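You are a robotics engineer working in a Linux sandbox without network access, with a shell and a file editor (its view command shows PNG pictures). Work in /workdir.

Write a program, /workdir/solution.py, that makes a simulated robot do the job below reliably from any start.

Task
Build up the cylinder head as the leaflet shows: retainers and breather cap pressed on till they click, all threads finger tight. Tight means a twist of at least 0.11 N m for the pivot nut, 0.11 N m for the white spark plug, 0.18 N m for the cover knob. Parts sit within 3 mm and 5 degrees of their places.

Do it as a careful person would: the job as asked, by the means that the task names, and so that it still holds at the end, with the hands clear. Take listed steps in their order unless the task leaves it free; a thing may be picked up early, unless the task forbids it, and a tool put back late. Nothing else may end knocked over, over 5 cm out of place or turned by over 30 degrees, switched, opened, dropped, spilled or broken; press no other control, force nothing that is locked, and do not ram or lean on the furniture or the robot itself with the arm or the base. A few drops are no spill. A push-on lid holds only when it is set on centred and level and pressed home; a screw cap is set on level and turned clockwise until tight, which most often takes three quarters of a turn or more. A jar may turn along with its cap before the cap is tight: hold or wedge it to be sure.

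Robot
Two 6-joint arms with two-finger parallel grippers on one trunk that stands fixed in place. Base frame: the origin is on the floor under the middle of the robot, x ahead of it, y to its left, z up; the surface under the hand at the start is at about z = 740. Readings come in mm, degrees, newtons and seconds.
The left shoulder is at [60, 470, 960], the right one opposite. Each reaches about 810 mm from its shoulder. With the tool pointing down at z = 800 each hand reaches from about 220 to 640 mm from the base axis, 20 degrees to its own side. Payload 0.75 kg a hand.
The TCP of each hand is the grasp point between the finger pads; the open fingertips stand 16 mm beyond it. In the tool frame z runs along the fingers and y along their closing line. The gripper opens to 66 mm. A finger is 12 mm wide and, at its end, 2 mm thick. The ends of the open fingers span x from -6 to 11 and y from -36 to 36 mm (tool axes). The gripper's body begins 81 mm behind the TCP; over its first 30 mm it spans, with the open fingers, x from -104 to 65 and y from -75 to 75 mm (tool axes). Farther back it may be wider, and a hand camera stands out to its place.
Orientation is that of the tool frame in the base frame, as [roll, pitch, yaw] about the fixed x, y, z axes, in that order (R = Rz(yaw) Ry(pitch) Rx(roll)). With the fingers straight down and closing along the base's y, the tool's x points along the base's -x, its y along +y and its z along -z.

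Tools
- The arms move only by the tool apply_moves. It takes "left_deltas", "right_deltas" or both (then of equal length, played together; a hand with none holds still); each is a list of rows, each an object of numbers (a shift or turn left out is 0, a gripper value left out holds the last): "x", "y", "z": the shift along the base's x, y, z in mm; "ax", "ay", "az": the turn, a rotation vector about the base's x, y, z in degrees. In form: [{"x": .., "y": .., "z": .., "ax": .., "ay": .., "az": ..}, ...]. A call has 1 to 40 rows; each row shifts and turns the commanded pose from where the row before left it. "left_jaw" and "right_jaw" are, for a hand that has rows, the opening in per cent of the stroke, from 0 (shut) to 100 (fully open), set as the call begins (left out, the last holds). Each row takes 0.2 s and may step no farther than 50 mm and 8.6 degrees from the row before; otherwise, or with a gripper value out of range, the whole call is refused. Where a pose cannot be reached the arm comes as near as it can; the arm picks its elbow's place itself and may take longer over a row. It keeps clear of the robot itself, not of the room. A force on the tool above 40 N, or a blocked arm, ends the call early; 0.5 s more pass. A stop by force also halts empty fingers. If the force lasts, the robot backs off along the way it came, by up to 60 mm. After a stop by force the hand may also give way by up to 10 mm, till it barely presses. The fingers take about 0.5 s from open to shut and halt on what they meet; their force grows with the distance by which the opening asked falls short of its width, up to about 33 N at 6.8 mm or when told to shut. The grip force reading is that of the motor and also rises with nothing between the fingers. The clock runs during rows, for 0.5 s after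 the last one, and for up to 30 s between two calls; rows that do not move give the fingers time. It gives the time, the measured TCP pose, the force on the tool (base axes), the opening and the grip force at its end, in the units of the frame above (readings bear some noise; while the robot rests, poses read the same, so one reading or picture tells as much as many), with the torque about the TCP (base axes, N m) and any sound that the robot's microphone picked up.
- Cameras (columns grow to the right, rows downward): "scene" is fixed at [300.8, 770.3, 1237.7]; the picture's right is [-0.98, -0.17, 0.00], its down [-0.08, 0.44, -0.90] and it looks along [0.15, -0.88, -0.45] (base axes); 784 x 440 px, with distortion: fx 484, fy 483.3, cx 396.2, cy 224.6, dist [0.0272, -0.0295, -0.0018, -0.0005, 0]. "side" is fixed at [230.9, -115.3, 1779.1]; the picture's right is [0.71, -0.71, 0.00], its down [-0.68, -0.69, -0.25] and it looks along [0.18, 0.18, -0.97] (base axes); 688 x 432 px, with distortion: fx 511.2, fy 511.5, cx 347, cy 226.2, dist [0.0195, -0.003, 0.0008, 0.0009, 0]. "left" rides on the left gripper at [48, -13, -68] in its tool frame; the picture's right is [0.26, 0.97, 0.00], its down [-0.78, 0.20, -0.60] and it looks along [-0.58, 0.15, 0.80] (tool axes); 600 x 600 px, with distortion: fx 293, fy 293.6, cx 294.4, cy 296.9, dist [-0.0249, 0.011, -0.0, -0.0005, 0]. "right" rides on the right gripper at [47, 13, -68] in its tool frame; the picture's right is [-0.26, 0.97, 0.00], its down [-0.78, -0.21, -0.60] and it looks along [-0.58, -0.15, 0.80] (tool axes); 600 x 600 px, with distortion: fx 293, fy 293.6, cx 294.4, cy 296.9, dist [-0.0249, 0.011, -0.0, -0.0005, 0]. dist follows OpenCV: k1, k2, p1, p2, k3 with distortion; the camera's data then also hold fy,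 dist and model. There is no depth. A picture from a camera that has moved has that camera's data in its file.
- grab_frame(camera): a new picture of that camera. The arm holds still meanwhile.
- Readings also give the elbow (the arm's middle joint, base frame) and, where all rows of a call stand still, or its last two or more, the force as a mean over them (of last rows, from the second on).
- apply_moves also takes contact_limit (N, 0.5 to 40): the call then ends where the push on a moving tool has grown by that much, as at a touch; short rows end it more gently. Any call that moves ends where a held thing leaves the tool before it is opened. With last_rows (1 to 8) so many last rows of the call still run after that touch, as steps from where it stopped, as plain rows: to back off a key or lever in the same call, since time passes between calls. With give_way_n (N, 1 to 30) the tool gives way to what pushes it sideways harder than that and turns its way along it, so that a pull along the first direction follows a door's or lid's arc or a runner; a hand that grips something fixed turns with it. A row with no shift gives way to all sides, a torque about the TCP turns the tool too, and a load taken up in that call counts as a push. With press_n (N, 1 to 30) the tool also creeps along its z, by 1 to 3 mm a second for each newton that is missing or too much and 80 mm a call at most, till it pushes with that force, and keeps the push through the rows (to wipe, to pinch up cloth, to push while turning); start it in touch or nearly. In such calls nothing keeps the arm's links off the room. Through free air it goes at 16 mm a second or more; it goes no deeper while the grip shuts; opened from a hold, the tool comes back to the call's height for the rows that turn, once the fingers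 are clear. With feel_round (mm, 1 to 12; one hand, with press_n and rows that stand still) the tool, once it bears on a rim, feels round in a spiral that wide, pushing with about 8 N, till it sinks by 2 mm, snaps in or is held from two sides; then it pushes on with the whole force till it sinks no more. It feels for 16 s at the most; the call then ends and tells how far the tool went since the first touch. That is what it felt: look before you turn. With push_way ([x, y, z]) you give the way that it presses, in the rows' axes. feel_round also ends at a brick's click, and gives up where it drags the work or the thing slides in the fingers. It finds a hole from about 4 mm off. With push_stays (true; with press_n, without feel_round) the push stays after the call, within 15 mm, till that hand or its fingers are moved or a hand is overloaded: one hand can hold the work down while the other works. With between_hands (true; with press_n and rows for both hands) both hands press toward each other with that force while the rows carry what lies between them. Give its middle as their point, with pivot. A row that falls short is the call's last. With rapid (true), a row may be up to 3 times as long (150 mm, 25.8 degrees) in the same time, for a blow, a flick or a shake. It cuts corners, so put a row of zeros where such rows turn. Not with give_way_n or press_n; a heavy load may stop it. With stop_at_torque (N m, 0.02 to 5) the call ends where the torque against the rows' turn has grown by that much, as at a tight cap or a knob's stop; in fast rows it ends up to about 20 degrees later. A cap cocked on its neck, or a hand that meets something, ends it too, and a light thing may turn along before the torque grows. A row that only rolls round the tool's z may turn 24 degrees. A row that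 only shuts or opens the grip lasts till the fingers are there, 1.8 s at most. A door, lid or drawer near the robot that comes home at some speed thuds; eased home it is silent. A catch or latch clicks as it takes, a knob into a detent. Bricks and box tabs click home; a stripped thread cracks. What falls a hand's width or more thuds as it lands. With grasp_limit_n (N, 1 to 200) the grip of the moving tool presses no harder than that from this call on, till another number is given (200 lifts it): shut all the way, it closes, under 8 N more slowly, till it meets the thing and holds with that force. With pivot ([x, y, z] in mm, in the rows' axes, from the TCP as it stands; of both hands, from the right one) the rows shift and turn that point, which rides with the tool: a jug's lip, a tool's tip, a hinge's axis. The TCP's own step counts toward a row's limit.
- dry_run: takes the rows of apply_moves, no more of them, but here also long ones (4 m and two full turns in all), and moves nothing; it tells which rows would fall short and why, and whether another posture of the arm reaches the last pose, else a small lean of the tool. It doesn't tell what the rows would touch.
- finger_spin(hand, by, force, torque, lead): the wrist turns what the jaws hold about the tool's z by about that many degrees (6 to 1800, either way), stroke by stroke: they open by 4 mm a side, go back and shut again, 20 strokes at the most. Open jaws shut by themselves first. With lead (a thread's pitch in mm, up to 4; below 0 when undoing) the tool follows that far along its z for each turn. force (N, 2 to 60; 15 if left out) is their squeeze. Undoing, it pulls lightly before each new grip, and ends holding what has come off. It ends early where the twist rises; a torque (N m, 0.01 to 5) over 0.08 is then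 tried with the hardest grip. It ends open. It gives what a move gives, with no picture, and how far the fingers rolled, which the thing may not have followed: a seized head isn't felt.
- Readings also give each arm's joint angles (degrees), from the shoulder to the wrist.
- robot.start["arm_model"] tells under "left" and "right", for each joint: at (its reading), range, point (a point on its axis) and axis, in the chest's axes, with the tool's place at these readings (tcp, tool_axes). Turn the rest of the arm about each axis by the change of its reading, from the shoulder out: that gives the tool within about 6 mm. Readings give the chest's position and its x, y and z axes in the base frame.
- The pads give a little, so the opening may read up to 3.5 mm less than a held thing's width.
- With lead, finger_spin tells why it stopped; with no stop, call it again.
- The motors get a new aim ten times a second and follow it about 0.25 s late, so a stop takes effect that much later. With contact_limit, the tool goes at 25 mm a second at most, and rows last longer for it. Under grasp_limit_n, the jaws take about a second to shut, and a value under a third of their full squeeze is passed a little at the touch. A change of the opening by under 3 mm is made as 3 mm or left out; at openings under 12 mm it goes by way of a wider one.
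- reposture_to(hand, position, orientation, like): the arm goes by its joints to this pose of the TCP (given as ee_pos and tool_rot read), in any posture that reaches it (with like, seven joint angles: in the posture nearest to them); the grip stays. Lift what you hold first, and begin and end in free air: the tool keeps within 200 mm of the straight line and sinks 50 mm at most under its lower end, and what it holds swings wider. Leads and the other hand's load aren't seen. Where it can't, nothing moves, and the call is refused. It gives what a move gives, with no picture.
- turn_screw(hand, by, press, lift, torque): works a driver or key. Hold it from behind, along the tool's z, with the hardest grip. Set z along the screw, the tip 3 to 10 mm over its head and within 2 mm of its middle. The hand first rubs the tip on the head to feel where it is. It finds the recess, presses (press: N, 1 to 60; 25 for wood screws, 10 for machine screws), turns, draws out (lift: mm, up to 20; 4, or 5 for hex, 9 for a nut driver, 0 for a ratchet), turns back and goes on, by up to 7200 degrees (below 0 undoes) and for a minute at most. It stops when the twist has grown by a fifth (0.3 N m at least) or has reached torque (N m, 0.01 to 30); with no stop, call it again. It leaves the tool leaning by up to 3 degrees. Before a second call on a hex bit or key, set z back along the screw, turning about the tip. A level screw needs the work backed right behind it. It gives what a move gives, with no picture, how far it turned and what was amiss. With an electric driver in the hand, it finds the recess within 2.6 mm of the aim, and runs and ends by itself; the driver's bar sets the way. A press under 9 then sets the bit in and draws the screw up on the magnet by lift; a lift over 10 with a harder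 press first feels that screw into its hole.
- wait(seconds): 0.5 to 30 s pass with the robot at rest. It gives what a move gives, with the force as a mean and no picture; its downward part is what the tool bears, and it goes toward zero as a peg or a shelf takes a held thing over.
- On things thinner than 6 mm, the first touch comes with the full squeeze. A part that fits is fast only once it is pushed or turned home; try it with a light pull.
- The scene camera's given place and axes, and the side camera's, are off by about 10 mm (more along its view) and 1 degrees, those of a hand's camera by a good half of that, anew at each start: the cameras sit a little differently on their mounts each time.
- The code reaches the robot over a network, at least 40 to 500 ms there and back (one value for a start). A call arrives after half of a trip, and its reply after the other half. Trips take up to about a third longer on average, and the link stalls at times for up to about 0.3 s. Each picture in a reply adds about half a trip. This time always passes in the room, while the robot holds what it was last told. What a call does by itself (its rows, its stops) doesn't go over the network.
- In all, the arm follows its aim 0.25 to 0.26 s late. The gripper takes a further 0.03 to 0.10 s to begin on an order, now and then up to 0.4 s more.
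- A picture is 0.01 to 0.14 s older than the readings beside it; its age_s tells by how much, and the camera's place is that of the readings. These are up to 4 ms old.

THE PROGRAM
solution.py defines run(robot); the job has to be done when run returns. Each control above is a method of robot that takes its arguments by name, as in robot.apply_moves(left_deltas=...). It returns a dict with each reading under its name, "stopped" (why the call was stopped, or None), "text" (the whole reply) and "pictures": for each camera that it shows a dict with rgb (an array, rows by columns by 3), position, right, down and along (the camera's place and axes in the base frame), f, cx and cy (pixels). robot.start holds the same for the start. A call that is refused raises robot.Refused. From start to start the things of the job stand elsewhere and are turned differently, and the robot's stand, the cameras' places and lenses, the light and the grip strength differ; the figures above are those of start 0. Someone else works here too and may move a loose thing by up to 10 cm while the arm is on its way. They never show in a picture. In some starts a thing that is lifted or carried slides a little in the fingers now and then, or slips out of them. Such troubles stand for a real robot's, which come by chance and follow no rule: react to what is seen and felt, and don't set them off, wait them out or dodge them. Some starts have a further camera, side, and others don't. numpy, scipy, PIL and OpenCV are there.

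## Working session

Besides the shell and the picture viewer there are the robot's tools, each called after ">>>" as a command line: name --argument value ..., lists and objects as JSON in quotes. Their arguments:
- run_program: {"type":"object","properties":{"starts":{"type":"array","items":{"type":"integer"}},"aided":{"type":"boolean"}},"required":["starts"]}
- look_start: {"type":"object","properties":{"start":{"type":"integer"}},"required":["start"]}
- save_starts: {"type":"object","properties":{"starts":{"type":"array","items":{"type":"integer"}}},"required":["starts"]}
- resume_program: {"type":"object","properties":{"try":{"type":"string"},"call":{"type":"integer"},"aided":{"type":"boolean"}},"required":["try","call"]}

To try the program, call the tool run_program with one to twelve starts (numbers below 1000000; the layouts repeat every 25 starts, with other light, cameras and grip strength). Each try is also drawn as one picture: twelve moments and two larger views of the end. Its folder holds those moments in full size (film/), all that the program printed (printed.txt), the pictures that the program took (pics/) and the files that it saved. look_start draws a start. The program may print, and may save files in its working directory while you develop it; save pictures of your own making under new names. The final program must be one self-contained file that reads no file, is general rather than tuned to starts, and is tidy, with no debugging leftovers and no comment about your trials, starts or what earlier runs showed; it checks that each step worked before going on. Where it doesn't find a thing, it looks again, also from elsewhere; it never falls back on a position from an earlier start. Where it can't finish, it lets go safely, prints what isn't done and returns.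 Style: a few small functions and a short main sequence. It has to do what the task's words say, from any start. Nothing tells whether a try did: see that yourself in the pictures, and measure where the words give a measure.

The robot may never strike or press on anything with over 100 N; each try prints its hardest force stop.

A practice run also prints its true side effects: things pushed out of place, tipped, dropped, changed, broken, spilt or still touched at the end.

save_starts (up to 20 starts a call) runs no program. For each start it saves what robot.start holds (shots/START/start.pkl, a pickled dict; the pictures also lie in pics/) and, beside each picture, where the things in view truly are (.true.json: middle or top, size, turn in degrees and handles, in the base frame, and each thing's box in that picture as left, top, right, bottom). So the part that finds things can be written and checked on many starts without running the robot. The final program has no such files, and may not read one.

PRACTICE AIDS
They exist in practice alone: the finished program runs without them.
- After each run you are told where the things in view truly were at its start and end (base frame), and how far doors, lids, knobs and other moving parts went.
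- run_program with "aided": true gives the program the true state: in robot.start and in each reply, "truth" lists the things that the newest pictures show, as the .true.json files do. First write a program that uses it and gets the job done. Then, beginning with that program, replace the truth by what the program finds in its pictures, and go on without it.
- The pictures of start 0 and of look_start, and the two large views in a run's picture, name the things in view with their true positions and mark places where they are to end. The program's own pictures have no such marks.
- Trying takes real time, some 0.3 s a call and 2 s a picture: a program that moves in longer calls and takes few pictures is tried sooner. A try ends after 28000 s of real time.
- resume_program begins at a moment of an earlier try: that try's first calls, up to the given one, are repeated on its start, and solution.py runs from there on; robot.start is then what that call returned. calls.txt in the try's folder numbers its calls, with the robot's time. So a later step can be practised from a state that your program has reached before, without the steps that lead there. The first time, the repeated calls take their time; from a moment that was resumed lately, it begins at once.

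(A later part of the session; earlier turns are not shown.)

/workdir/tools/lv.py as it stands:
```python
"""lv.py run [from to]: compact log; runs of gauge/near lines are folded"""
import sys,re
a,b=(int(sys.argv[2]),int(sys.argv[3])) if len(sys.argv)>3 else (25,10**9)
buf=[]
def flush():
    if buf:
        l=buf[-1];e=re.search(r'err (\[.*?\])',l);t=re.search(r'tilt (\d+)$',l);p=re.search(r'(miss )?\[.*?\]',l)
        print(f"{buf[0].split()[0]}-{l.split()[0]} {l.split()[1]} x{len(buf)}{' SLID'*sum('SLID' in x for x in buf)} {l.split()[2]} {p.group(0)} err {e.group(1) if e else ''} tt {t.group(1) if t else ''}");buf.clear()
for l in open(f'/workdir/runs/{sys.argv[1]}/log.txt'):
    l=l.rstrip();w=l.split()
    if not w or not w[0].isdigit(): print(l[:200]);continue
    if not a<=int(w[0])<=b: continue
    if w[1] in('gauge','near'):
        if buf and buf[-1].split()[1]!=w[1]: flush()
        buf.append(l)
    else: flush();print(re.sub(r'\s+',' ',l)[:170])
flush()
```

```bash
cd /workdir; cat src/plan.py; cat dev/harness.py; cat dev/config.py; cat solution.py
```

```text
from arm import *

# ---------------------------------------------------------------- choosing grips

HOVER, STEEPEST = 50, 56
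# The tool's pose in the part's frame as the fingers come, and when they have squared the part up.
Grasp = namedtuple("Grasp", "tool hold width gap fee")
Ends = namedtuple("Ends", "poses fees lift lean final")     # where a part may be let go
Plan = namedtuple("Plan", "cost arm start grasp ends", defaults=(np.inf, None, None, None, None))


def leaning(frame, lean, spot=PAD):
    """The tool pointing down a frame's z, with a spot of it at the origin; a positive lean lowers the camera."""
    return frame @ pose(rotation=turn(-lean * Y) @ DOWN) @ pose(-spot)


def spun(frame, count=24):
    """A pose turned step by step clockwise round its z."""
    return np.array([frame @ pose(rotation=turn(-360 * k / count * Z)) for k in range(count)])


def span(kind, tools, margin):
    """How wide the fingers must be, at each of these poses in the part's frame, to keep a margin from it."""
    skin = kind.shape.skin[:, :3]
    x, y, z = apply_each(inv(tools), np.vstack([skin[::1 + len(skin) // 700], kind.hull])).transpose(2, 0, 1)
    back = (15 - z).clip(0)
    swept = (z < 15 + margin) & (x > -1.3 - 0.36 * back - margin) & (x < 8.4 + 0.19 * back + margin) & (np.abs(y) < 45)
    return 2 * (np.where(swept, np.abs(y) - 0.1 * back, 0).max(1) + margin)


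@cache
def grasps(kind, askew=False):
    """The ways to take a part in which both fingers bite, and touch it only where they should; as one Grasp of arrays."""
    leans = np.array([leaning(np.eye(4), lean, PAD + back * Z) for back in (0, 2.2, 4.5) for lean in range(-180, 180, 9)])
    slants = (0, 10, -10, 20, -20, 32, -32, 46, -46, 60, -60)
    skews = list(itertools.product(slants[:5], [0], slants) if kind.turns < 3 else itertools.product(slants, [0], [0]))
    found = []
    for grip in kind.grips:
        holds = grip.frame @ leans
        snug = np.flatnonzero(span(kind, holds, 0) < grip.width + 4)
        pads = np.array([[(x, side * (grip.width / 2 - 3), z) for x in (0, 3.5, 7) for z in (13.8, 11)] for side in (1, -1)])
        for skew in skews if askew else skews[:1]:
            tools = grip.frame @ pose(rotation=turn(skew)) @ leans[snug]
            bite = np.max([depth_outside(kind.shape.solids, apply_each(tools, pad)).min(1) for pad in pads], 0)
            gaps, fee = span(kind, tools, 1.5).clip(grip.width + 3), grip.fee + 50 * np.tanh(norm(skew) / 45) ** 2 + abs(skew[0]) / 3
            for k, more in itertools.product(np.flatnonzero((bite < 0.3) & (gaps < STROKE - 4)), (9, 4)):
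                found.append((tools[k], holds[snug[k]], grip.width, min(gaps[k] + more, STROKE), fee + snug[k] // 40))
    return Grasp(*map(np.array, zip(*found)))


def strain(arm, tools, lift=HOVER, lean=STEEPEST):
    """How awkward each pose is for the arm, which must be able to rise from it and may lean that far."""
    costs, tilt = np.full(len(tools), np.inf), angle(tools[:, :3, 2], -Z)
    k = np.flatnonzero((tilt < lean + 0.5) & (norm(tools[:, :3, 3] - HAND * tools[:, :3, 2] - arm.cal.base()[:3, 3], axis=1) < 620))
    if len(k):
        q, high = arm.joints(np.vstack([tools[k], lifted(tools[k], lift)])).reshape(2, -1, 6)
        free = allowed(q, 5) & allowed(high, 3) & (np.abs(q - high).max(1) < 50)
        k, q, elbow = k[free], q[free], np.minimum(q, high + 6)[free, 2]
        overhead = angle(tools[k, :3, :3] @ (PAD - arm.mount[:3, 3]), -Z)
        costs[k] = (np.maximum(50 - elbow, 0) / 12) ** 2 + (q[:, 3] / 70) ** 2 + (26 / q[:, 4]) ** 4 + (q[:, 5] / 130) ** 4
        costs[k] += (tilt[k] / 22) ** 2 + 3 * np.exp(-(overhead / 15) ** 2) + np.abs(q - arm.q).sum(1) / 150 + 6 * np.sin(q @ arm.whim) ** 2
    return costs


def cramp(relief, tools, gaps):
    """How near the hand comes to things on its way down to each of these poses."""
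    points, ways = apply_each(tools, finger_points(gaps)), unit(Z - tools[:, 2, 1:2] * tools[:, :3, 1])[:, None]
    body, touch = relief.room(apply_each(tools, BODY)), relief.room(points)
    finger = np.min([relief.room(points + height * ways) for height in (6, 15, 40)], 0)
    cost = 40 / body.clip(1) ** 1.4 + 8 / finger.clip(0.5) + 20 * (0.4 - touch).clip(0)
    return np.where((body >= 3) & (touch >= -1.5) & (finger >= 0) & (points[..., 2] > floor_height(points)).all(1), cost, np.inf)


def cheapest(arm, relief, tools, gap, fees=0, lift=HOVER, lean=STEEPEST, limit=np.inf):
    """The cost and the number of the best of these poses of the tool, if that is under the limit."""
    costs, best = fees + strain(arm, tools, lift, lean), (limit, None)
    for batch in np.array_split(np.argsort(costs), range(20, len(costs), 200)):
        batch = batch[costs[batch] + 1.5 < best[0]]
        if not len(batch):
            break
        best = min(best, *zip(costs[batch] + cramp(relief, tools[batch], gap), batch), key=lambda found: found[0])
    return best if best[1] is not None else (np.inf, None)


def giving(arm, relief, ends, hold, width, limit=np.inf):
    return cheapest(arm, relief, ends.poses @ hold, width + 5, ends.fees, ends.lift, ends.lean, limit)


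def takings(arm, relief, part, grasp):
    """The cost, the part's pose and the grasp's number for each way in which the arm can take it, the cheap ones first."""
    starts, count = part.kind.alike(part.pose), len(grasp.fee)
    tools = (starts[:, None] @ grasp.tool).reshape(-1, 4, 4)
    costs, ready = strain(arm, tools) + np.tile(grasp.fee, len(starts)), []
    order = np.argsort(costs)[:np.isfinite(costs).sum()]
    for n in range(0, len(order), 400):
        batch, bound = order[n:n + 400], costs[order[n + 400]] + 1.5 if n + 400 < len(order) else np.inf
        ready = sorted([*ready, *zip(costs[batch] + cramp(relief, tools[batch], grasp.gap[batch % count]), batch)])
        yield from ((cost, starts[k // count], k % count) for cost, k in ready if cost < bound)
        ready = [(cost, k) for cost, k in ready if bound <= cost < np.inf]


def goal_ends(part):
    """The poses from which a part settles into its place."""
    kind = part.kind
    seats = spun(part.goal, 24 if kind.turns > 2 else kind.turns)
    poses = np.vstack([lifted(seats, kind.loose + drop) for drop in kind.drops])
    fees = np.repeat(np.subtract(kind.drops, kind.drops[0]), len(seats)) * 2.0
    return Ends(poses, fees, kind.clear + 15 - kind.loose - kind.drops[0], kind.lean, True)


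def free_spots(arms, relief, kind):
    """A few bare spots of the board: those that suit both arms, and those that suit each."""
    spots = np.mgrid[-160:101:10, -335:336:10, 0:1].reshape(3, -1).T * 1.0
    taken = relief.tops[1].reshape(relief.SIZE) > 0.5
    room = cv2.distanceTransform(np.uint8(~taken), cv2.DIST_L2, 5)[tuple(relief.cells(spots).T)] * relief.CELL
    free = (room > kind.breadth / 2 + 20) & (np.abs(spots[:, :2] - BOARD_MIDDLE) < np.divide(BOARD_SIZE, 2) - 15 - kind.size / 6).all(1)
    spots, crowding = spots[free, :2], np.maximum(kind.size / 2 + 35 - room[free], 0)
    reach = [np.abs(norm(spots - arm.cal.base()[:2, 3], axis=1) - 430) + 2 * crowding for arm in arms]
    chosen = []
    for cost, count in zip([np.max(reach, 0), *reach], (4, 6, 8)):
        for spot in spots[np.argsort(cost)]:
            if len(chosen) < count and all(norm(spot - other) > 50 for other in chosen):
                chosen.append(spot)
    return chosen


def aside_ends(arms, scene, part):
    """The poses in which a part may be set aside, each with the cost of bringing it from there to its place."""
    kind, relief, goal = part.kind, scene.relief(part), goal_ends(part)
    rests = [rest for rest in kind.rests if angle(rest[:, 2], Z) < 130 and (rest is kind.rests[0] or angle(part.pose[:3, 2], Z) > 55)]
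    stands = [(spot, turn(yaw * Z), rest) for spot in free_spots(arms, relief, kind) for yaw in range(0, 360, 30) for rest in rests]
    stands = [(spot, yaw, rest) for spot, yaw, rest in stands
              if relief.room(apply_each(lifted(resting(kind, spot[None], (yaw @ rest)[None])[0], 9), kind.hull)) >= 4.5]
    if not stands:
        raise Setback("there is no free spot on the board")
    spots, yaws, rests = map(np.array, zip(*stands))

    def poses(tilt):
        frames = resting(kind, spots, yaws @ turn(tilt * X) @ rests)[0]
        return (frames[:, None] @ kind.alike(np.eye(4))).reshape(-1, 4, 4)

    settled, onward, plain = poses(0), 100 + angle(rests[:, :, 2], Z), grasps(kind)
    for arm, (_, hold, width, gap, fee) in itertools.product(arms, list(zip(*plain))[::2]):
        cost = fee + giving(arm, relief, goal, hold, width)[0]
        if cost < np.inf:
            tools = settled @ hold
            low = apply_each(tools, np.vstack([finger_points(gap)[:8], HOUSING.corners - 5 * Z]))[..., 2].min(1) < 0.3
            onward = np.minimum(onward, cost + np.where(low, np.inf, strain(arm, tools)).reshape(len(spots), -1).min(1))
    tilts = np.unique(np.array([-1, -0.5, 0, 0.5, 1]) * kind.topple)
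    fees = [np.repeat(onward, len(settled) // len(spots)) + abs(tilt) / 4 for tilt in tilts]
    return Ends(np.vstack([poses(tilt) for tilt in tilts]), np.concatenate(fees) + 14, 45, STEEPEST, False)


def transfer(arms, scene, part, ends, grasp, best=Plan()):
    """The best plan for taking the part to one of the ends."""
    before, after = scene.relief(), scene.relief(part)
    for arm in arms:
        tried = set()
        for cost, start, k in takings(arm, before, part, grasp):
            if cost + ends.fees.min() + 1.5 >= best.cost or len(tried) > 150:
                break
            if grasp.hold[k].tobytes() not in tried:
                tried.add(grasp.hold[k].tobytes())
                cost += giving(arm, after, ends, grasp.hold[k], grasp.width[k], best.cost - cost)[0]
                best = Plan(cost, arm, start, Grasp(*[column[k] for column in grasp]), ends) if cost < best.cost else best
    return best


def choose(arms, scene, part):
    """Straight to its place if that goes well, or else by way of a spot on the board."""
    plan = transfer(arms, scene, part, goal_ends(part), grasps(part.kind))
    if plan.cost > 32:
        plan = transfer(arms, scene, part, goal_ends(part), grasps(part.kind, True), plan)
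        with suppress(Setback):
            plan = transfer(arms, scene, part, aside_ends(arms, scene, part), grasps(part.kind, True), plan)
    if plan.arm is None:
        raise Setback("no hand can take the " + part.kind.name)
    return plan


def approach(arms, relief, tools, gap, fees=0):
    """The better arm for these poses of the tool, and its best one."""
    cost, k, arm = min(((*cheapest(arm, relief, tools, gap, fees, lift=40), arm) for arm in arms), key=lambda found: found[0])
    return (arm, tools[k]) if cost < np.inf else (None, None)


def vantage(arms, scene, point, distance):
    """An arm and a pose from which its camera has a good view of a point, past the fingers."""
    spot = apply(arms[0].mount, distance * unit((0, -0.36, 1))) * (1, 0, 1)
    tools = np.vstack([leaning(spun(pose(point), 18), lean, spot) for lean in (0, 12, 24, 36)])
    eyes = apply_each(tools, arms[0].mount[None, :3, 3])[:, 0]
    hidden = np.any([behind(solid, point + 12 * Z, eyes) for solid in scene.obstacles()], 0)
    return approach(arms, scene.relief(), tools, STROKE, 20 * hidden)


def stroke(arms, scene, part):
    """An arm, and poses of its tool in the part's frame that turn it clockwise as far as goes well."""
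    (_, height, width), relief, options = part.kind.thread, scene.relief(part), [(np.inf, None, None)]
    for arm, lean in itertools.product(arms, range(0, 37, 6)):
        tools = leaning(spun(pose(height * Z)), lean)
        placed = pose(part.goal[:3, 3], part.pose[:3, :3]) @ tools
        costs, q = strain(arm, placed, 40) + cramp(relief, placed, 1.16 * width + 7) + lean / 6, arm.joints(placed)
        for first, count in itertools.product(range(24), (4, 8, 12, 16)):
            span = (first + np.arange(count + 1)) % 24
            if np.abs(np.diff(q[span], axis=0)).max() < 40:
                options.append((costs[span].mean() + 40 / count, arm, tools[span]))
    cost, arm, tools = min(options, key=lambda option: option[0])
    if arm is None:
        raise Setback("no hand can turn the " + part.kind.name)
    return arm, tools
"""Dev wrapper: runs job.py with logging, state saving and resuming. Config in dev/config.py."""
import sys,pickle,time,os,traceback,io; sys.path[:0]=['/workdir/src','/workdir/dev']
import job
from job import *
from rec import Rec
np.set_printoptions(suppress=True,linewidth=250,precision=1)
NAMES={'valve spring':SPRING,'spring retainer':RETAINER,'push rod':ROD,'rocker arm':ROCKER,'pivot nut':NUT,'white spark plug':PLUG,'cork gasket':GASKET,'rocker cover':COVER,'cover knob':KNOB,'breather cap':CAP}
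KINDS={k.name:k for k in NAMES.values()}
class W: first=0;log=None;robot=None;H=None;team=None;t0=time.time();pics={}
def ncalls(): return W.first+sum(e['name']!='note' for e in W.robot.log)
def simtime():
    for e in W.robot.log[::-1]:
        if e['name']!='note' and 'time_s' in e['reply']: return e['reply']['time_s']
    return 0
def say(*a):
    if W.log is None: W.log=open('log.txt','w')
    print(ncalls(),*a,file=W.log,flush=True)
def things(t): return t['things'] if isinstance(t,dict) else (t or [])
def truth():
    for e in W.robot.log[::-1]:
        if e['name']=='grab_frame': return things(e['reply'].get('truth'))
    return things(W.robot.start.get('truth'))
def head():
    for t in truth():
        if 'head' in t['name'] and 'cyl' in t['name']: W.H=np.r_[t['centre'][:2],750];W.yaw=t['yaw']+90
def work(c): return turn(-getattr(W,'yaw',0)*Z)@(np.array(c)-W.H)
def told(kind,frame):
    if W.H is None or frame is None: return ''
    at=apply(frame,kind.middle);c=[t for t in truth() if NAMES.get(t['name']) is kind]
    if not c: return '|unseen'
    t=min(c,key=lambda t:norm(work(t['centre'])-at));return f"|true {work(t['centre'])} err {at-work(t['centre'])} yaw {(t['yaw']+270)%360-180:.0f} tilt {t['tilt']}"
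def show(p): return 'None' if p is None else f"{p[:3,3]} tilt {angle(p[:3,2],Z):.1f} yaw {bearing(p[:,0]):.0f}"
def state(arm):
    r,s=arm.reply,arm.side
    return f"F {r[s+'_force']} T {r[s+'_wrist_torque']} gap {arm.gap} {(r['stopped'] or '')[:90]} {(r.get('heard') or '')[:40]}"
def lean_of(g): return round(np.degrees(np.arctan2(-g.tool[2,0],-g.tool[2,2])))
def short(part): return part.kind.name.split()[-1]
class P(pickle.Pickler):
    def persistent_id(s,o):
        if isinstance(o,Kind): return ('kind',o.name)
        if o is W.robot: return ('robot',)
        if isinstance(o,Shape): return ('fix',)
        if isinstance(o,np.ndarray) and o.size>100000: return ('none',)
class U(pickle.Unpickler):
    def persistent_load(s,p): return KINDS[p[1]] if p[0]=='kind' else W.robot if p[0]=='robot' else fixtures() if p[0]=='fix' else None
def save(team):
    with open(f'state_{ncalls()}.pkl','wb') as f: P(f).dump((ncalls(),W.H,team))
def hook(tag,*a):
    try: head();hook_(tag,*a)
    except Exception: say('hook error',tag,traceback.format_exc())
def hook_(tag,*a):
    if tag=='look':
        arm,p,part=a
        W.robot.note(pose=p.pose,seat=arm.cal.seat(),tool=arm.tool,gap=arm.gap,share=p.share,hold=arm.hold if arm.held else None,held=arm.held and arm.held.kind.name,side=arm.side,
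                     parts=[(q.kind.name,q.pose) for q in arm.scene.parts if q.pose is not None and q is not arm.held],call=ncalls(),q=arm.q)
        if p.share is None or p.share<.66: say('  weak look',arm.side,p.share)
    elif tag=='step':
        team,part=a;save(team);W.robot.save();say(f'== {short(part)}#{team.scene.parts.index(part)} placed={part.placed} t={simtime():.0f} real={time.time()-W.t0:.0f} cpu={time.process_time():.0f}')
    elif tag in('survey','search'):
        say(tag)
        for q in a[0].scene.parts if tag=='survey' else a[1:]:
            if not q.perched: say('   ',short(q),show(q.pose),f"{getattr(q,'score',0):.2f}")
    elif tag=='plan':
        part,plan=a;say(' plan',short(part),plan.arm.side,f'cost {plan.cost:.0f} lean {lean_of(plan.grasp)} w {plan.grasp.width} gap {plan.grasp.gap} final {plan.ends.final} tilt {angle((plan.start@plan.grasp.tool)[:3,2],-Z):.0f}')
    elif tag in('confirm','aside'): part=a[0];say(' '+tag,show(part.pose),f"{getattr(part,'score',0):.2f}",told(part.kind,part.pose))
    elif tag=='near': part,share,miss=a;say('  near',f'{share:.2f} miss {miss}',told(part.kind,part.pose))
    elif tag=='gauge':
        arm,share,slid=a;d=inv(arm.grasp)@arm.hold
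        W.robot.note(hold=arm.hold,call=ncalls())
        say('  gauge',f'{share:.2f}','SLID' if slid else '',show(arm.load),f'dhold {d[:3,3]} {turn_vector(d)} gap {arm.gap}',told(arm.held.kind,arm.load))
    elif tag=='inspect': part,share=a;say(' inspect',f'{share:.2f}',part.placed,show(part.pose),told(part.kind,part.pose))
    elif tag=='setback': say('!! SETBACK',short(a[1]),str(a[2])[:110],state(a[0].active))
    elif tag=='stroke': arm,part,tools=a;say(' stroke',arm.side,15*(len(tools)-1),f'lean {angle(tools[0][:3,2],-Z):.0f}',arm.joints(part.pose@tools[0]),arm.joints(part.pose@tools[-1]))
    elif tag=='tight': say(' tight',show(a[2]),f'{a[3]:.2f}',a[1].done,told(a[1].kind,a[2]))
    else: say('  '+tag,*[f'{apply(x.tool,PAD)} roll {x.q[5]:.1f} '+state(x) if isinstance(x,Arm) else told(x.kind,x.pose) if isinstance(x,Part) else round(x,2) if isinstance(x,float) else x for x in a])
HOOK[0]=hook
def run(robot):
    C=dict(globals());exec(open('/workdir/dev/config.py').read(),C)
    W.robot=robot=Rec(robot)
    try:
        if C.get('RESUME'):
            W.first,W.H,team=U(open('/workdir/runs/%s/state_%d.pkl'%C['RESUME'],'rb')).load();robot.note(first=W.first)
            r=robot.wait(seconds=.5)
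            for a in team.arms: a.read(r)
        else:
            head();team=Team(robot);team.set_out();survey(team)
        W.team=team
        if 'script' in C: return C['script'](team)
        parts=team.scene.parts
        for n in C.get('ONLY') or range(len(parts)):
            if not parts[n].done and not install(team,parts[n]) and not C.get('GO_ON'): break
        save(team);team.active.park()
        left=[short(p) for p in parts if not p.done];say(f'END t={simtime():.0f} real={time.time()-W.t0:.0f} not done:',left);print('not done',left)
    except Exception: say(traceback.format_exc());print(traceback.format_exc()[-600:])
    finally: robot.save()
S=int(os.getcwd().split('start')[-1].split('_')[0])
def script(team):
    import exp1; exp1.main(team,S)
import sys; sys.path.insert(0,'/workdir/dev')
import os; os.environ["OMP_NUM_THREADS"]=os.environ["OPENBLAS_NUM_THREADS"]="1"
from harness import run
```

```bash
cd /workdir; cat src/job.py; cat dev/exp1.py
```

```text
from plan import *

# ---------------------------------------------------------------- the job

SURVEY = [(x, side * y, 0) for side in (1, -1) for x, y in ((-100, 90), (-100, 290), (110, 290), (125, 110))] + [(135, 0, 0)]
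PECKS = np.array([(0, 0), (0, 0), (1.4, 0), (-1.4, 0), (0, 1.3), (0, -1.3), (2.7, 0), (-2.7, 0)])   # along and across the line of sight
FINGER_EDGE = np.array([8.4, 0, 15])
GRIP_PLAY = np.array([1, 0.25, 1, 0.8, 2.5, 1.5])     # mm and degrees; y is along the closing line, z is up
GRIP_SLIP = np.array([2, 0.6, 5, 4, 12, 7])
TIGHT = 0.2     # N m


class Team:
    """Both arms, of which one works while the other is parked, and what they know of the scene."""

    def __init__(self, robot):
        self.arms = [Arm(robot, side) for side in ("left", "right")]
        self.robot, self.active, self.scene = robot, self.arms[0], None
        self.chance = np.random.default_rng(0)

    def set_out(self):
        pictures = self.robot.start["pictures"]
        for attempt in range(3):
            work = find_board([Picture(data) for data in pictures.values()])
            if work is not None:
                deck = prism(plate((500, 1500), 0, -250, (-110, 0)), -120) + self.active.shoulder * (1, 0, 1)
                self.scene = Scene(apply(inv(work), deck))
                for arm in self.arms:
                    arm.set_out(work, self.scene)
                return
            for arm in self.arms:
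                arm.call("apply_moves", **{arm.side + "_deltas": [{"y": 30 * np.sign(arm.shoulder[1]), "z": 20}] * 2})
            pictures = {name: self.robot.grab_frame(camera=name)["pictures"][name] for name in pictures}
        raise Setback("the board is not to be seen")

    def use(self, arm):
        for other in self.arms:
            if other is not arm and not other.parked:
                other.park()
        if arm.parked:
            arm.cal.loosen(2)
        arm.parked, self.active = False, arm
        return arm

    def vary(self, amount):
        """Give the arms other preferences, so that a new attempt goes another way."""
        for arm in self.arms:
            arm.whim = amount * self.chance.normal(size=6) / 60

    def view(self, points, distance=270):
        stations = [vantage(self.arms, self.scene, np.array(point, float), distance) for point in points]
        pictures = []
        for arm, tool in sorted(stations, key=lambda station: station[0] is not self.active):
            if arm:
                self.use(arm).travel(arm.joints(tool), jaw=STROKE)
                pictures.append(arm.look(fit_fingers=True))
        return [picture for picture in pictures if picture.share is None or picture.share > 0.5]


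def survey(team):
    pictures = team.view(SURVEY)
    team.scene.place_leaflet(pictures)
    team.scene.locate([part for part in team.scene.parts if not part.perched], pictures)
    note("survey", team)  # dev


def search(team, part):
    """Look round where the part was last seen, and then everywhere."""
    if part.last_seen is not None:
        middle = part.last_seen * (1, 1, 0)
        pictures = team.view(middle + ring(60, 0, sides=3), 220)
        team.scene.locate([other for other in team.scene.parts if other.pose is None], pictures, middle[:2], (150, 150), least=0.1)
        note("search", team, part)  # dev
    if part.pose is None:
        part.last_seen = None
        survey(team)
    if part.pose is None:
        raise Setback("the " + part.kind.name + " is not to be seen")


def close_in(team, part):
    """Bring a hand over the part, see it from close by, and settle how to take it."""
    scene = team.scene
    for _ in range(4):
        plan = choose(team.arms, scene, part)
        note("plan", part, plan)  # dev
        arm, tool = plan.arm, plan.start @ plan.grasp.tool
        hover = lifted(tool, HOVER, away(tool))
        wide = cramp(scene.relief(), hover[None], STROKE)[0] < 2.5
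        team.use(arm).travel(arm.joints(hover), jaw=STROKE if wide else plan.grasp.gap)
        if not scene.confirm(part, arm.look(part)):
            raise Setback("the " + part.kind.name + " is not where it was")
        note("confirm", part)  # dev
        start = part.kind.nearest(part.pose, plan.start)
        now = start @ plan.grasp.tool
        way = inv(tool) @ now
        if norm(way[:3, 3]) < 12 and norm(turn_vector(way)) < 15 and cheapest(arm, scene.relief(), now[None], plan.grasp.gap)[0] < plan.cost + 8:
            return plan._replace(start=start)
    raise Setback("it is unclear how the " + part.kind.name + " lies")


def gauge(arm, afresh=False):
    """Look at how the held part sits in the fingers; gives the share of its edges that were found."""
    picture, up, across = arm.look(arm.held), away(arm.tool), arm.tool[:3, 1]
    axes, spread = pose(apply(arm.tool, PAD), np.c_[np.cross(across, up), across, up]), GRIP_PLAY * (1 if afresh else 0.4)
    frame, share, slid = track(arm.held.kind, arm.tool @ arm.grasp, picture, spread, GRIP_SLIP, arm.share, axes)
    arm.hold = inv(arm.tool) @ frame
    if afresh or slid:
        arm.grasp, arm.share = arm.hold, share
    note("gauge", arm, share, slid)  # dev
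    return share


def take(part, plan):
    arm, grasp, part.pose = plan.arm, plan.grasp, plan.start
    tool, height = part.pose @ grasp.tool, 18
    arm.move(arm.line(lifted(tool, height, away(tool))), jaw=grasp.gap)
    for _ in range(5):
        part.pose, share = refit(part.kind, part.pose, [arm.look(part)], (1.5, 1.5, 0.1, 1, 1, 3))
        tool = part.pose @ grasp.tool
        miss = apply(lifted(tool, height, away(tool)) - arm.tool, PAD)
        note("near", part, share, miss)  # dev
        if share < 0.3:
            raise Setback("the " + part.kind.name + " is not under the hand")
        if not height and norm(miss[:2]) < 1.6 and abs(miss[2]) < 1.3:
            break
        height *= norm(miss[:2]) > (grasp.gap - grasp.width) / 4
        arm.move([arm.steer(lifted(tool, height, away(tool)))])
    arm.grip(0)
    if abs(arm.gap + 1 - grasp.width) > 3.5:
        raise Setback("the fingers did not close on the " + part.kind.name)
    arm.grasp = arm.hold = pose((inv(arm.tool) @ tool)[:3, 3] * (1, 0, 1)) @ inv(grasp.hold)
    arm.held, arm.share, clearance = part, 0.75, max(40, part.kind.clear) if part.perched else 40
    part.perched = False
    arm.rise(clearance)
    if gauge(arm, afresh=True) < 0.35:
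        raise Setback("the " + part.kind.name + " does not show in the fingers")


def best_end(arm, ends):
    """Where to let the part go, as it now sits in the fingers."""
    _, k = giving(arm, arm.scene.relief(arm.held), ends, inv(arm.hold), arm.gap)
    if k is None:
        raise Setback("the " + arm.held.kind.name + " can't be put there as it is held")
    return ends.poses[k]


def align(arm, target, within):
    """Steer the held part to a pose under the camera's eye, but not down against what stops it."""
    for n, patience in enumerate(np.linspace(1, 1.5, 6)):
        shift = (target - arm.load)[:3, 3]
        if max(norm(shift[:2]) / within, abs(shift[2]) / 2.2, angle((target @ inv(arm.load))[:3, 2], Z) / 1.6) < patience:
            return
        if n > 1 and shift[2] < -2.5:
            target = lifted(target, 2 - shift[2])
        arm.move([arm.steer(target @ inv(arm.hold), arm.hold[:3, 3], 2)])
        gauge(arm)


def lower(arm, target, force):
    """Go down with the held part and push a little; gives how far it stays short."""
    tool, tip = pose((target - arm.load)[:3, 3]) @ arm.tool, arm.hold[:3, 3]
    path = [arm.steer(tool, tip, 2)] if (arm.load - target)[2, 3] < 14 else arm.line(tool)
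    arm.move(path, pace=0.3, push=arm.lean_on(-force * Z, tip), learn=0)
    gauge(arm)
    return (arm.load - target)[2, 3]


def let_go(arm, opening):
    arm.relax()
    arm.held.pose = arm.load
    arm.grip(max(arm.gap + opening, 13))
    arm.held = None
    arm.rise(45)


def set_aside(arm, ends):
    part, end = arm.held, best_end(arm, ends)
    arm.travel(arm.joints(lifted(end, 45) @ inv(arm.hold)))
    gauge(arm)
    align(arm, lifted(end, 8), 4)
    lower(arm, end, 1)
    let_go(arm, 14)
    note("aside", part)  # dev


def insert(arm, ends):
    """Lower the held part into its place; where it catches, lift it and try a little to one side."""
    kind, end = arm.held.kind, best_end(arm, ends)
    seat = pose(arm.held.goal[:3, 3], end[:3, :3])
    arm.travel(arm.joints(lifted(seat, kind.clear + 15) @ inv(arm.hold)))
    gauge(arm)
    if kind.clear > kind.entry:
        align(arm, lifted(seat, kind.clear), 1.8)
    entry = lifted(seat, max(kind.entry, (end - seat)[2, 3] + 4))
    for offset in PECKS:
        align(arm, pose(offset) @ entry, 0.7)
        probed = (entry - end)[2, 3] < 16 or lower(arm, pose(offset - 12 * Z) @ entry, 0) < 4.5
        if probed and (lower(arm, pose(offset) @ end, 3) < 1.9 if kind.drops == (0,) else lower(arm, end, 0) < 4):
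            return lifted(seat, kind.loose)
        note("caught", arm)  # dev
        arm.rise((entry - arm.load)[2, 3] + 4)
        gauge(arm, afresh=True)
    raise Setback("the " + kind.name + " does not go in")


def inspect(arm, part, expected):
    """Check from above that a part that was let go sits where it should."""
    kind, picture = part.kind, arm.look(part)
    frame, share, _ = track(kind, expected, picture, (0.4, 0.4, 2, 1, 1, 2), (4, 4, 6, 8, 8, 10), 0.7)
    shift, spin = (frame - expected)[:3, 3], turn_vector(frame @ inv(expected))[:2 + (kind.turns < 3)]
    part.pose, part.perched, seen = frame, True, arm.scene.shows(part, picture, frame, share)
    part.placed = seen and norm(shift[:2]) < 2.6 and abs(shift[2]) < 3.5 and norm(spin) < 4.5
    note("inspect", part, share)  # dev
    if not seen:
        part.lose()
    if not part.placed:
        raise Setback("the " + kind.name + " does not sit right")
    if kind.turns > 2:
        part.pose = expected


def carry(team, part):
    plan = close_in(team, part)
    arm = plan.arm
    take(part, plan)
    if not plan.ends.final:
        return set_aside(arm, plan.ends)
    clicks = arm.clicks
    seat = insert(arm, plan.ends)
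    let_go(arm, 6)
    inspect(arm, part, seat)
    part.done = not part.kind.thread and (not part.kind.click or arm.clicks > clicks)
    if part.kind is COVER:
        team.scene.take_in(part)


def guide(arm, tool, point, within):
    """Steer a point of the empty hand to its place under the camera's eye."""
    for patience in np.linspace(1, 1.5, 5):
        arm.look()
        miss = apply(tool - arm.tool, point)
        if max(norm(miss[:2]) / within, abs(miss[2]) / 2) < patience:
            return
        arm.move([arm.steer(tool, point, 1.5)])


def press(team, part):
    """Push on the middle of the part with the fingers' edge, harder and harder till it clicks."""
    height, gap = part.kind.click
    tools = np.vstack([leaning(spun(lifted(part.pose, height)), lean, FINGER_EDGE) for lean in range(9, 50, 8)])
    arm, tool = approach(team.arms, team.scene.relief(part), tools, gap)
    if arm is None:
        raise Setback("no hand can press the " + part.kind.name)
    team.use(arm).travel(arm.joints(lifted(tool, 40)), jaw=gap)
    guide(arm, lifted(tool, 4), FINGER_EDGE, 0.8)
    arm.move([arm.steer(tool, FINGER_EDGE)], push=arm.lean_on(-2 * Z, FINGER_EDGE), learn=0)
    touch, clicks = arm.q, arm.clicks
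    for force in (12, 17, 22, 27, 33):
        arm.move([touch], pace=0.3, push=arm.lean_on(-force * Z, FINGER_EDGE), learn=0)
        note("press", arm, force)  # dev
        part.done = arm.clicks > clicks
        if part.done:
            part.pose = pose(part.goal[:3, 3], part.pose[:3, :3])
            break
    arm.relax()
    arm.rise(40)
    if not part.done:
        raise Setback("the " + part.kind.name + " does not click")


def twist(arm, tools, gap, pace):
    """One stroke with the fingers shut and back with them open; tells in which of its steps the torque stopped it."""
    path, stop = arm.through(tools), None
    try:
        arm.move(path[1:], pace, pause=3, rest=0, jaw=0, learn=0, stop_at_torque=TIGHT)
    except Setback as setback:
        if "torque" not in str(setback):
            raise
        stop = np.abs(path - arm.q).sum(1).argmin()
    note("twist", arm, stop)  # dev
    arm.move(path[stop::-1], 2.5, pause=3, jaw=gap, learn=0.2)
    return stop


def tighten(team, part):
    """Turn the part down its thread, stroke by stroke, till the torque stops two strokes running."""
    (pitch, _, width), kind = part.kind.thread, part.kind
    arm, tools = stroke(team.arms, team.scene, part)
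    gap, step, stop = 1.16 * width + 7, pitch * (len(tools) - 1) / 24, None
    note("stroke", arm, part, tools)  # dev
    team.use(arm).travel(arm.joints(lifted(part.pose @ tools[0], 40)), jaw=gap)
    guide(arm, lifted(part.pose @ tools[0], 16), PAD, 2)
    guide(arm, part.pose @ tools[0], PAD, 1.6)
    for _ in range(int((kind.loose + 3) / step) + 2):
        snug = stop is not None
        part.pose = lifted(part.pose, -min(step, (part.pose - part.goal)[2, 3]))
        stop = twist(arm, part.pose @ tools, gap, 1 if snug else 2.5)
        if snug and stop is not None and stop < 6:
            break
        arm.cal.loosen(0.3)
        arm.look()
    arm.move(arm.through(part.pose @ tools[1:4]), pause=3, jaw=0, learn=0)    # a stop springs back a little
    note("snug", arm, part)  # dev
    arm.grip(gap)
    arm.rise(40)
    frame, share = refit(kind, part.pose, [arm.look(part)], (0.3, 0.3, 2.5, 0.5, 0.5, 20))
    part.done = abs((frame - part.goal)[2, 3]) < 2.5
    note("tight", arm, part, frame, share)  # dev
    if not part.done:
        part.pose, part.placed = frame, stop is not None or (frame - part.goal)[2, 3] < 0.7 * kind.loose
        raise Setback("the " + kind.name + " does not run down its thread")


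def recover(team):
    """Get the working hand free, and set down what it still holds."""
    arm = team.active
    for _ in range(3):
        with suppress(Setback):
            arm.relax()
            if arm.held:
                arm.grip(0)
            if arm.held and arm.gap > 3:
                arm.rise(arm.held.kind.clear if arm.load[2, 3] < arm.held.goal[2, 3] + arm.held.kind.clear else 10)
                arm.held.pose = arm.load
                set_aside(arm, aside_ends([arm], team.scene, arm.held))
            elif arm.held:
                arm.held.pose = arm.load
                arm.held.lose()
                arm.held = None
            if arm.reply[arm.side + "_gripper_force"] > 5:
                arm.grip(arm.gap + 8)
            arm.anchor()
            return arm.cal.loosen(3)


def install(team, part):
    """Go on with one part, from whatever state it is in, till it is done."""
    setbacks = 0
    for _ in range(20):
        note("step", team, part)  # dev
        try:
            if part.pose is None:
                search(team, part)
            elif not part.placed:
                carry(team, part)
            elif part.kind.click:
                press(team, part)
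            else:
                tighten(team, part)
        except Setback as setback:
            print(f"{part.kind.name}: {setback}")
            note("setback", team, part, setback)  # dev
            setbacks += 1
            recover(team)
            team.vary(setbacks > 1)
        if part.done or setbacks > 8:
            break
    team.vary(0)
    return part.done


def run(robot):
    team = Team(robot)
    try:
        team.set_out()
        survey(team)
        for part in team.scene.parts:
            if not install(team, part):
                break
        team.active.park()
    except Setback as setback:
        print(setback)
    left = [part.kind.name for part in (team.scene.parts if team.scene else parts_list()) if not part.done]
    print("Not done: " + ", ".join(left) if left else "The head is built up.")
from harness import *
def headpos():
    t=[t for t in truth() if 'head' in t['name']];return (t[0]['centre'],t[0]['yaw']) if t else None
def drag(team,spot,width,heading,moves):
    scene=team.scene
    tools=np.array([leaning(pose(spot,turn((heading+h)*Z)),lean) for h in(0,180,-20,20,160,200)[:6 if width<12 else 2] for lean in range(-45,46,9)])
    arm,tool=approach(team.arms,Relief([scene.deck]),tools,width+14)
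    say('drag',arm.side,show(tool),arm.joints(tool))
    team.use(arm).travel(arm.joints(lifted(tool,40)),jaw=width+14)
    guide(arm,lifted(tool,16),PAD,2);guide(arm,tool,PAD,1.6);arm.grip(0);say('gripped',state(arm),headpos())
    for d in moves:
        d=np.r_[d,0.];start=arm.tool;goal=arm.through([pose(d)@start])[0];push=np.zeros(6);q0=arm.q;base=arm.cal.base()
        marks=[q0+(goal-q0)*t for t in(.5,1,1,1,1,1,1,1,1,1,1,1)]
        for q in marks:
            try: arm.move([q],pace=.25,push=push,learn=0)
            except Setback as e: say('STOP',e);break
            say('  pulled',apply(arm.tool-start,PAD),'push',push,'err',q-arm.q,state(arm))
            if norm(apply(arm.tool-start,PAD)[:2]-d[:2])<4: break
            push=push+.6*(q-arm.q)
        arm.relax();got=apply(arm.tool-start,PAD)*(1,1,0);say(' relaxed',got,state(arm))
        arm.cal.follow(pose(got));arm.cal.loosen(6);p=arm.look();m=base@inv(arm.cal.base());say(' seen',p.share,show(m),headpos(),'pad',apply(arm.tool,PAD))
        scene.follow(m)
        for o in team.arms:
            if o is not arm: o.cal.follow(m)
    arm.relax();arm.grip(width+14);arm.rise(45);p=arm.look();say('end',p.share,show(scene.home),headpos())
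def nut(team,way):
    part=team.scene.parts[8];part.goal=pose((18,-20 if W.H[1]<-30 else 20,138.6))
    for _ in range(2):
        plan=close_in(team,part);arm=plan.arm;take(part,plan)
        if plan.ends.final: break
        set_aside(arm,plan.ends)
    e=plan.ends;e=e._replace(fees=e.fees+np.minimum(np.roll(strain(arm,e.poses@inv(arm.hold)),-3),30))
    end=best_end(arm,e);arm.travel(arm.joints(lifted(end,20)@inv(arm.hold)));gauge(arm)
    def pull(tag):
        arm.relax();t=arm.tool;q=arm.q;arm.move([q],pace=.5,push=arm.lean_on(7*Z,PAD),learn=0);up=apply(arm.tool-t,PAD);say(' PULL',tag,up,state(arm));gauge(arm);return up[2]
    for off in(3,2.2,1.5,.8,0):
        o=pose(off*np.array(way));align(arm,o@lifted(end,5.5),.6);say('OFFSET',off)
        short=lower(arm,o@end,3);say(' lowered',short,state(arm))
        pull('plain');align(arm,o@lifted(end,5.5),.6);short=lower(arm,o@end,3);say(' lowered',short,state(arm))
        tools=[about(arm.load[:3,3],-a*Z)@arm.tool for a in(15,30,45)];path=arm.through(tools)
        arm.move(path[:1],push=arm.lean_on(-4*Z,PAD),learn=0);arm.move([q+arm.lean_on(-4*Z,PAD) for q in path[1:]],learn=0);gauge(arm);say(' twisted',state(arm))
        if pull('twisted')<3: break
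    let_go(arm,6);inspect(arm,part,about(end[:3,3],-45*Z)@end)
def main(team,S):
    if S==50: drag(team,(18,20,139),8,90,[(-40,0),(40,0),(-28,28),(-30,40)])
    if S==51: drag(team,(-56,0,96.5),29,0,[(-40,0),(20,-20),(20,20)])
    if S==54: drag(team,(18,-20,139),8,90,[(-40,0),(10,40),(30,-40)])
    if S==52: nut(team,(1,0,0))
    if S==53: nut(team,(0,1,0))
    if S==61: nut(team,(-1,0,0))
```

```bash
cd /workdir; python3 tools/lv.py 025_start52 | cut -c1-220 | head -70
```

```text
26 confirm [-127. 352.2 0. ] tilt 0.0 yaw -96 0.57 |true [-127. 351. 7.] err [-0. 1.2 -0.7] yaw -127 tilt 0
28-30 near x2 0.91 miss [-0.2  0.  -0.3] err [ 0.4  2.  -0.7] tt 0
33-37 gauge x3 0.96 [ 20.7 -19.9 152.3] err [ 0.7  1.2 -0.4] tt 3
37 OFFSET 3
39-39 gauge x1 SLID 0.91 [ 20.6 -22.  146.2] err [-0.   1.1 -1.5] tt 9
39 lowered -0.3690529186874585 F [3.6, 3.3, 10.4] T [0.11, 0.21, 0.01] gap 15.0
41 PULL plain [ 0.3 11. 12.2] F [-0.3, 0.1, -5.2] T [-0.09, -0.09, -0.03] gap 15.0
42-46 gauge x3 0.83 [ 19.7 -22.8 146.6] err [-0.3  2.2 -2.1] tt 1
46 lowered -0.04608480660400005 F [-1.5, -1.3, 8.7] T [0.02, 0.09, -0.02] gap 15.0
49-49 gauge x1 0.75 [ 17.5 -27.1 145.5] err [ 1.6  2.1 -2.2] tt 9
49 twisted F [5.4, 0.9, 3.9] T [-0.03, 0.19, 0.11] gap 15.0
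51 PULL twisted [2.9 5.3 9.1] F [2.3, 1.5, -3.2] T [-0.08, 0.12, -0.04] gap 15.0
52-62 gauge x6 SLID 0.91 [ 20.3 -20.  152.1] err [ 0.2  2.  -2.6] tt 2
62 OFFSET 2.2
64-64 gauge x1 0.88 [ 17.5 -21.1 146.1] err [ 0.5  1.8 -2.6] tt 2
64 lowered -0.4828926929071429 F [3.1, 2.1, 7.7] T [-0.11, 0.12, 0.0] gap 15.0
66 PULL plain [0.9 5. 8.7] F [3.6, 1.1, -3.5] T [-0.13, 0.05, -0.02] gap 15.0
67-79 gauge x7 0.89 [ 17.  -21.7 146.1] err [ 0.1  1.3 -2.6] tt 2
79 lowered -0.4674019920188073 F [-0.7, 0.9, 6.0] T [-0.02, 0.07, -0.08] gap 15.0
82-82 gauge x1 0.75 [ 14.4 -23.  146.4] err [ 1.4  0.9 -2.3] tt 2
82 twisted F [8.0, 3.0, 3.6] T [-0.02, 0.13, 0.1] gap 15.0
84 PULL twisted [2.8 1.7 8.5] F [0.4, 0.1, -5.3] T [-0.06, -0.11, 0.06] gap 15.0
85-89 gauge x3 0.85 [ 18.8 -19.9 152.3] err [ 0.8  2.1 -2.4] tt 2
89 OFFSET 1.5
91-91 gauge x1 0.89 [ 17.2 -21.8 146.2] err [ 0.2  2.3 -2.5] tt 3
91 lowered -0.3897246694686203 F [-1.3, 0.1, 4.0] T [-0.06, -0.07, -0.09] gap 15.0
93 PULL plain [2. 3.7 8.1] F [2.2, 1.0, -4.8] T [-0.02, -0.07, -0.08] gap 15.0
94-106 gauge x7 0.86 [ 15.6 -22.7 146.1] err [ 0.6  1.3 -2.6] tt 2
106 lowered -0.4626067905801676 F [-4.7, -3.0, 4.2] T [0.08, -0.05, -0.07] gap 15.0
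109-109 gauge x1 0.76 [ 13.2 -24.6 145.9] err [ 2.2  1.5 -2.8] tt 1
109 twisted F [8.8, 4.4, 1.9] T [-0.02, 0.13, 0.12] gap 15.0
111 PULL twisted [2.7 2.4 7.5] F [-0.3, 0.5, -5.0] T [-0.07, 0.05, -0.03] gap 15.0
112-120 gauge x5 0.88 [ 18.5 -20.2 150.3] err [ 0.5  1.8 -2.4] tt 2
120 OFFSET 0.8
122-122 gauge x1 0.83 [ 16.3 -22.4 145.7] err [ 0.3  2.6 -3. ] tt 1
122 lowered -0.9367011726775161 F [2.3, 1.1, 6.8] T [-0.01, 0.17, -0.07] gap 15.0
124 PULL plain [1.1 3.8 9.5] F [0.7, 0.8, -5.3] T [-0.05, -0.09, -0.08] gap 15.0
125-131 gauge x4 0.92 [ 15.5 -21.8 145.7] err [ 0.4  2.2 -3. ] tt 2
131 lowered -0.9013541521465243 F [0.0, 0.7, 5.3] T [-0.09, 0.04, -0.07] gap 15.0
134-134 gauge x1 0.86 [ 13.  -24.3 145.7] err [ 1.9  0.8 -3. ] tt 3
134 twisted F [8.4, 4.5, 4.0] T [-0.04, 0.12, 0.08] gap 15.0
136 PULL twisted [3.1 2.4 8.1] F [4.1, 2.1, -3.4] T [-0.08, 0.12, -0.03] gap 15.0
137-141 gauge x3 0.86 [ 18.3 -20.  151.2] err [ 0.2  1.9 -2.5] tt 2
141 OFFSET 0
143-143 gauge x1 0.87 [ 15.2 -21.6 145.8] err [ 0.2  2.4 -2.9] tt 2
143 lowered -0.7833392391746941 F [-0.6, 1.6, 4.9] T [0.03, -0.05, -0.13] gap 15.0
145 PULL plain [1.6 4.2 9.1] F [-0.7, 0.6, -4.5] T [0.01, -0.06, -0.09] gap 15.0
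146-160 gauge x8 0.88 [ 16.1 -21.8 145.7] err [ 0.1  2.2 -3. ] tt 2
160 lowered -0.9389601837394821 F [0.0, 1.5, 5.7] T [-0.04, 0.18, -0.1] gap 15.0
163-163 gauge x1 0.84 [ 15.1 -26.1 145.7] err [ 2.1  1.  -3. ] tt 2
163 twisted F [8.4, 3.4, 3.4] T [-0.07, 0.15, 0.12] gap 15.0
165 PULL twisted [3.2 2.1 8. ] F [-0.2, 0.9, -4.4] T [-0.11, 0.06, -0.07] gap 15.0
166-166 gauge x1 0.86 [ 18.1 -24.1 153.8] err [ 2.   0.9 -2.9] tt 3
170 inspect 0.76 False [ 8.8 -14.7 139.2] tilt 8.4 yaw 58 |true [ -8. -140. 8.] err [ 16.9 126.2 137.4] yaw -91 tilt 95
170 Traceback (most recent call last):
  File "/workdir/dev/harness.py", line 88, in run
    if 'script' in C: return C['script'](team)
                             ~~~~~~~~~~~^^^^^^
  File "<string>", line 3, in script
  File "/workdir/dev/exp1.py", line 48, in main
    if S==52: nut(team,(1,0,0))
              ~~~^^^^^^^^^^^^^^
  File "/workdir/dev/exp1.py", line 43, in nut
    let_go(arm,6);inspect(arm,part,about(end[:3,3],-45*Z)@end)
                  ~~~~~~~^^^^^^^^^^^^^^^^^^^^^^^^^^^^^^^^^^^^^
  File "/workdir/src/job.py", line 218, in inspect
    raise Setback("the " + kind.name + " does not sit right")
arm.Setback: the pivot nut does not sit right
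```

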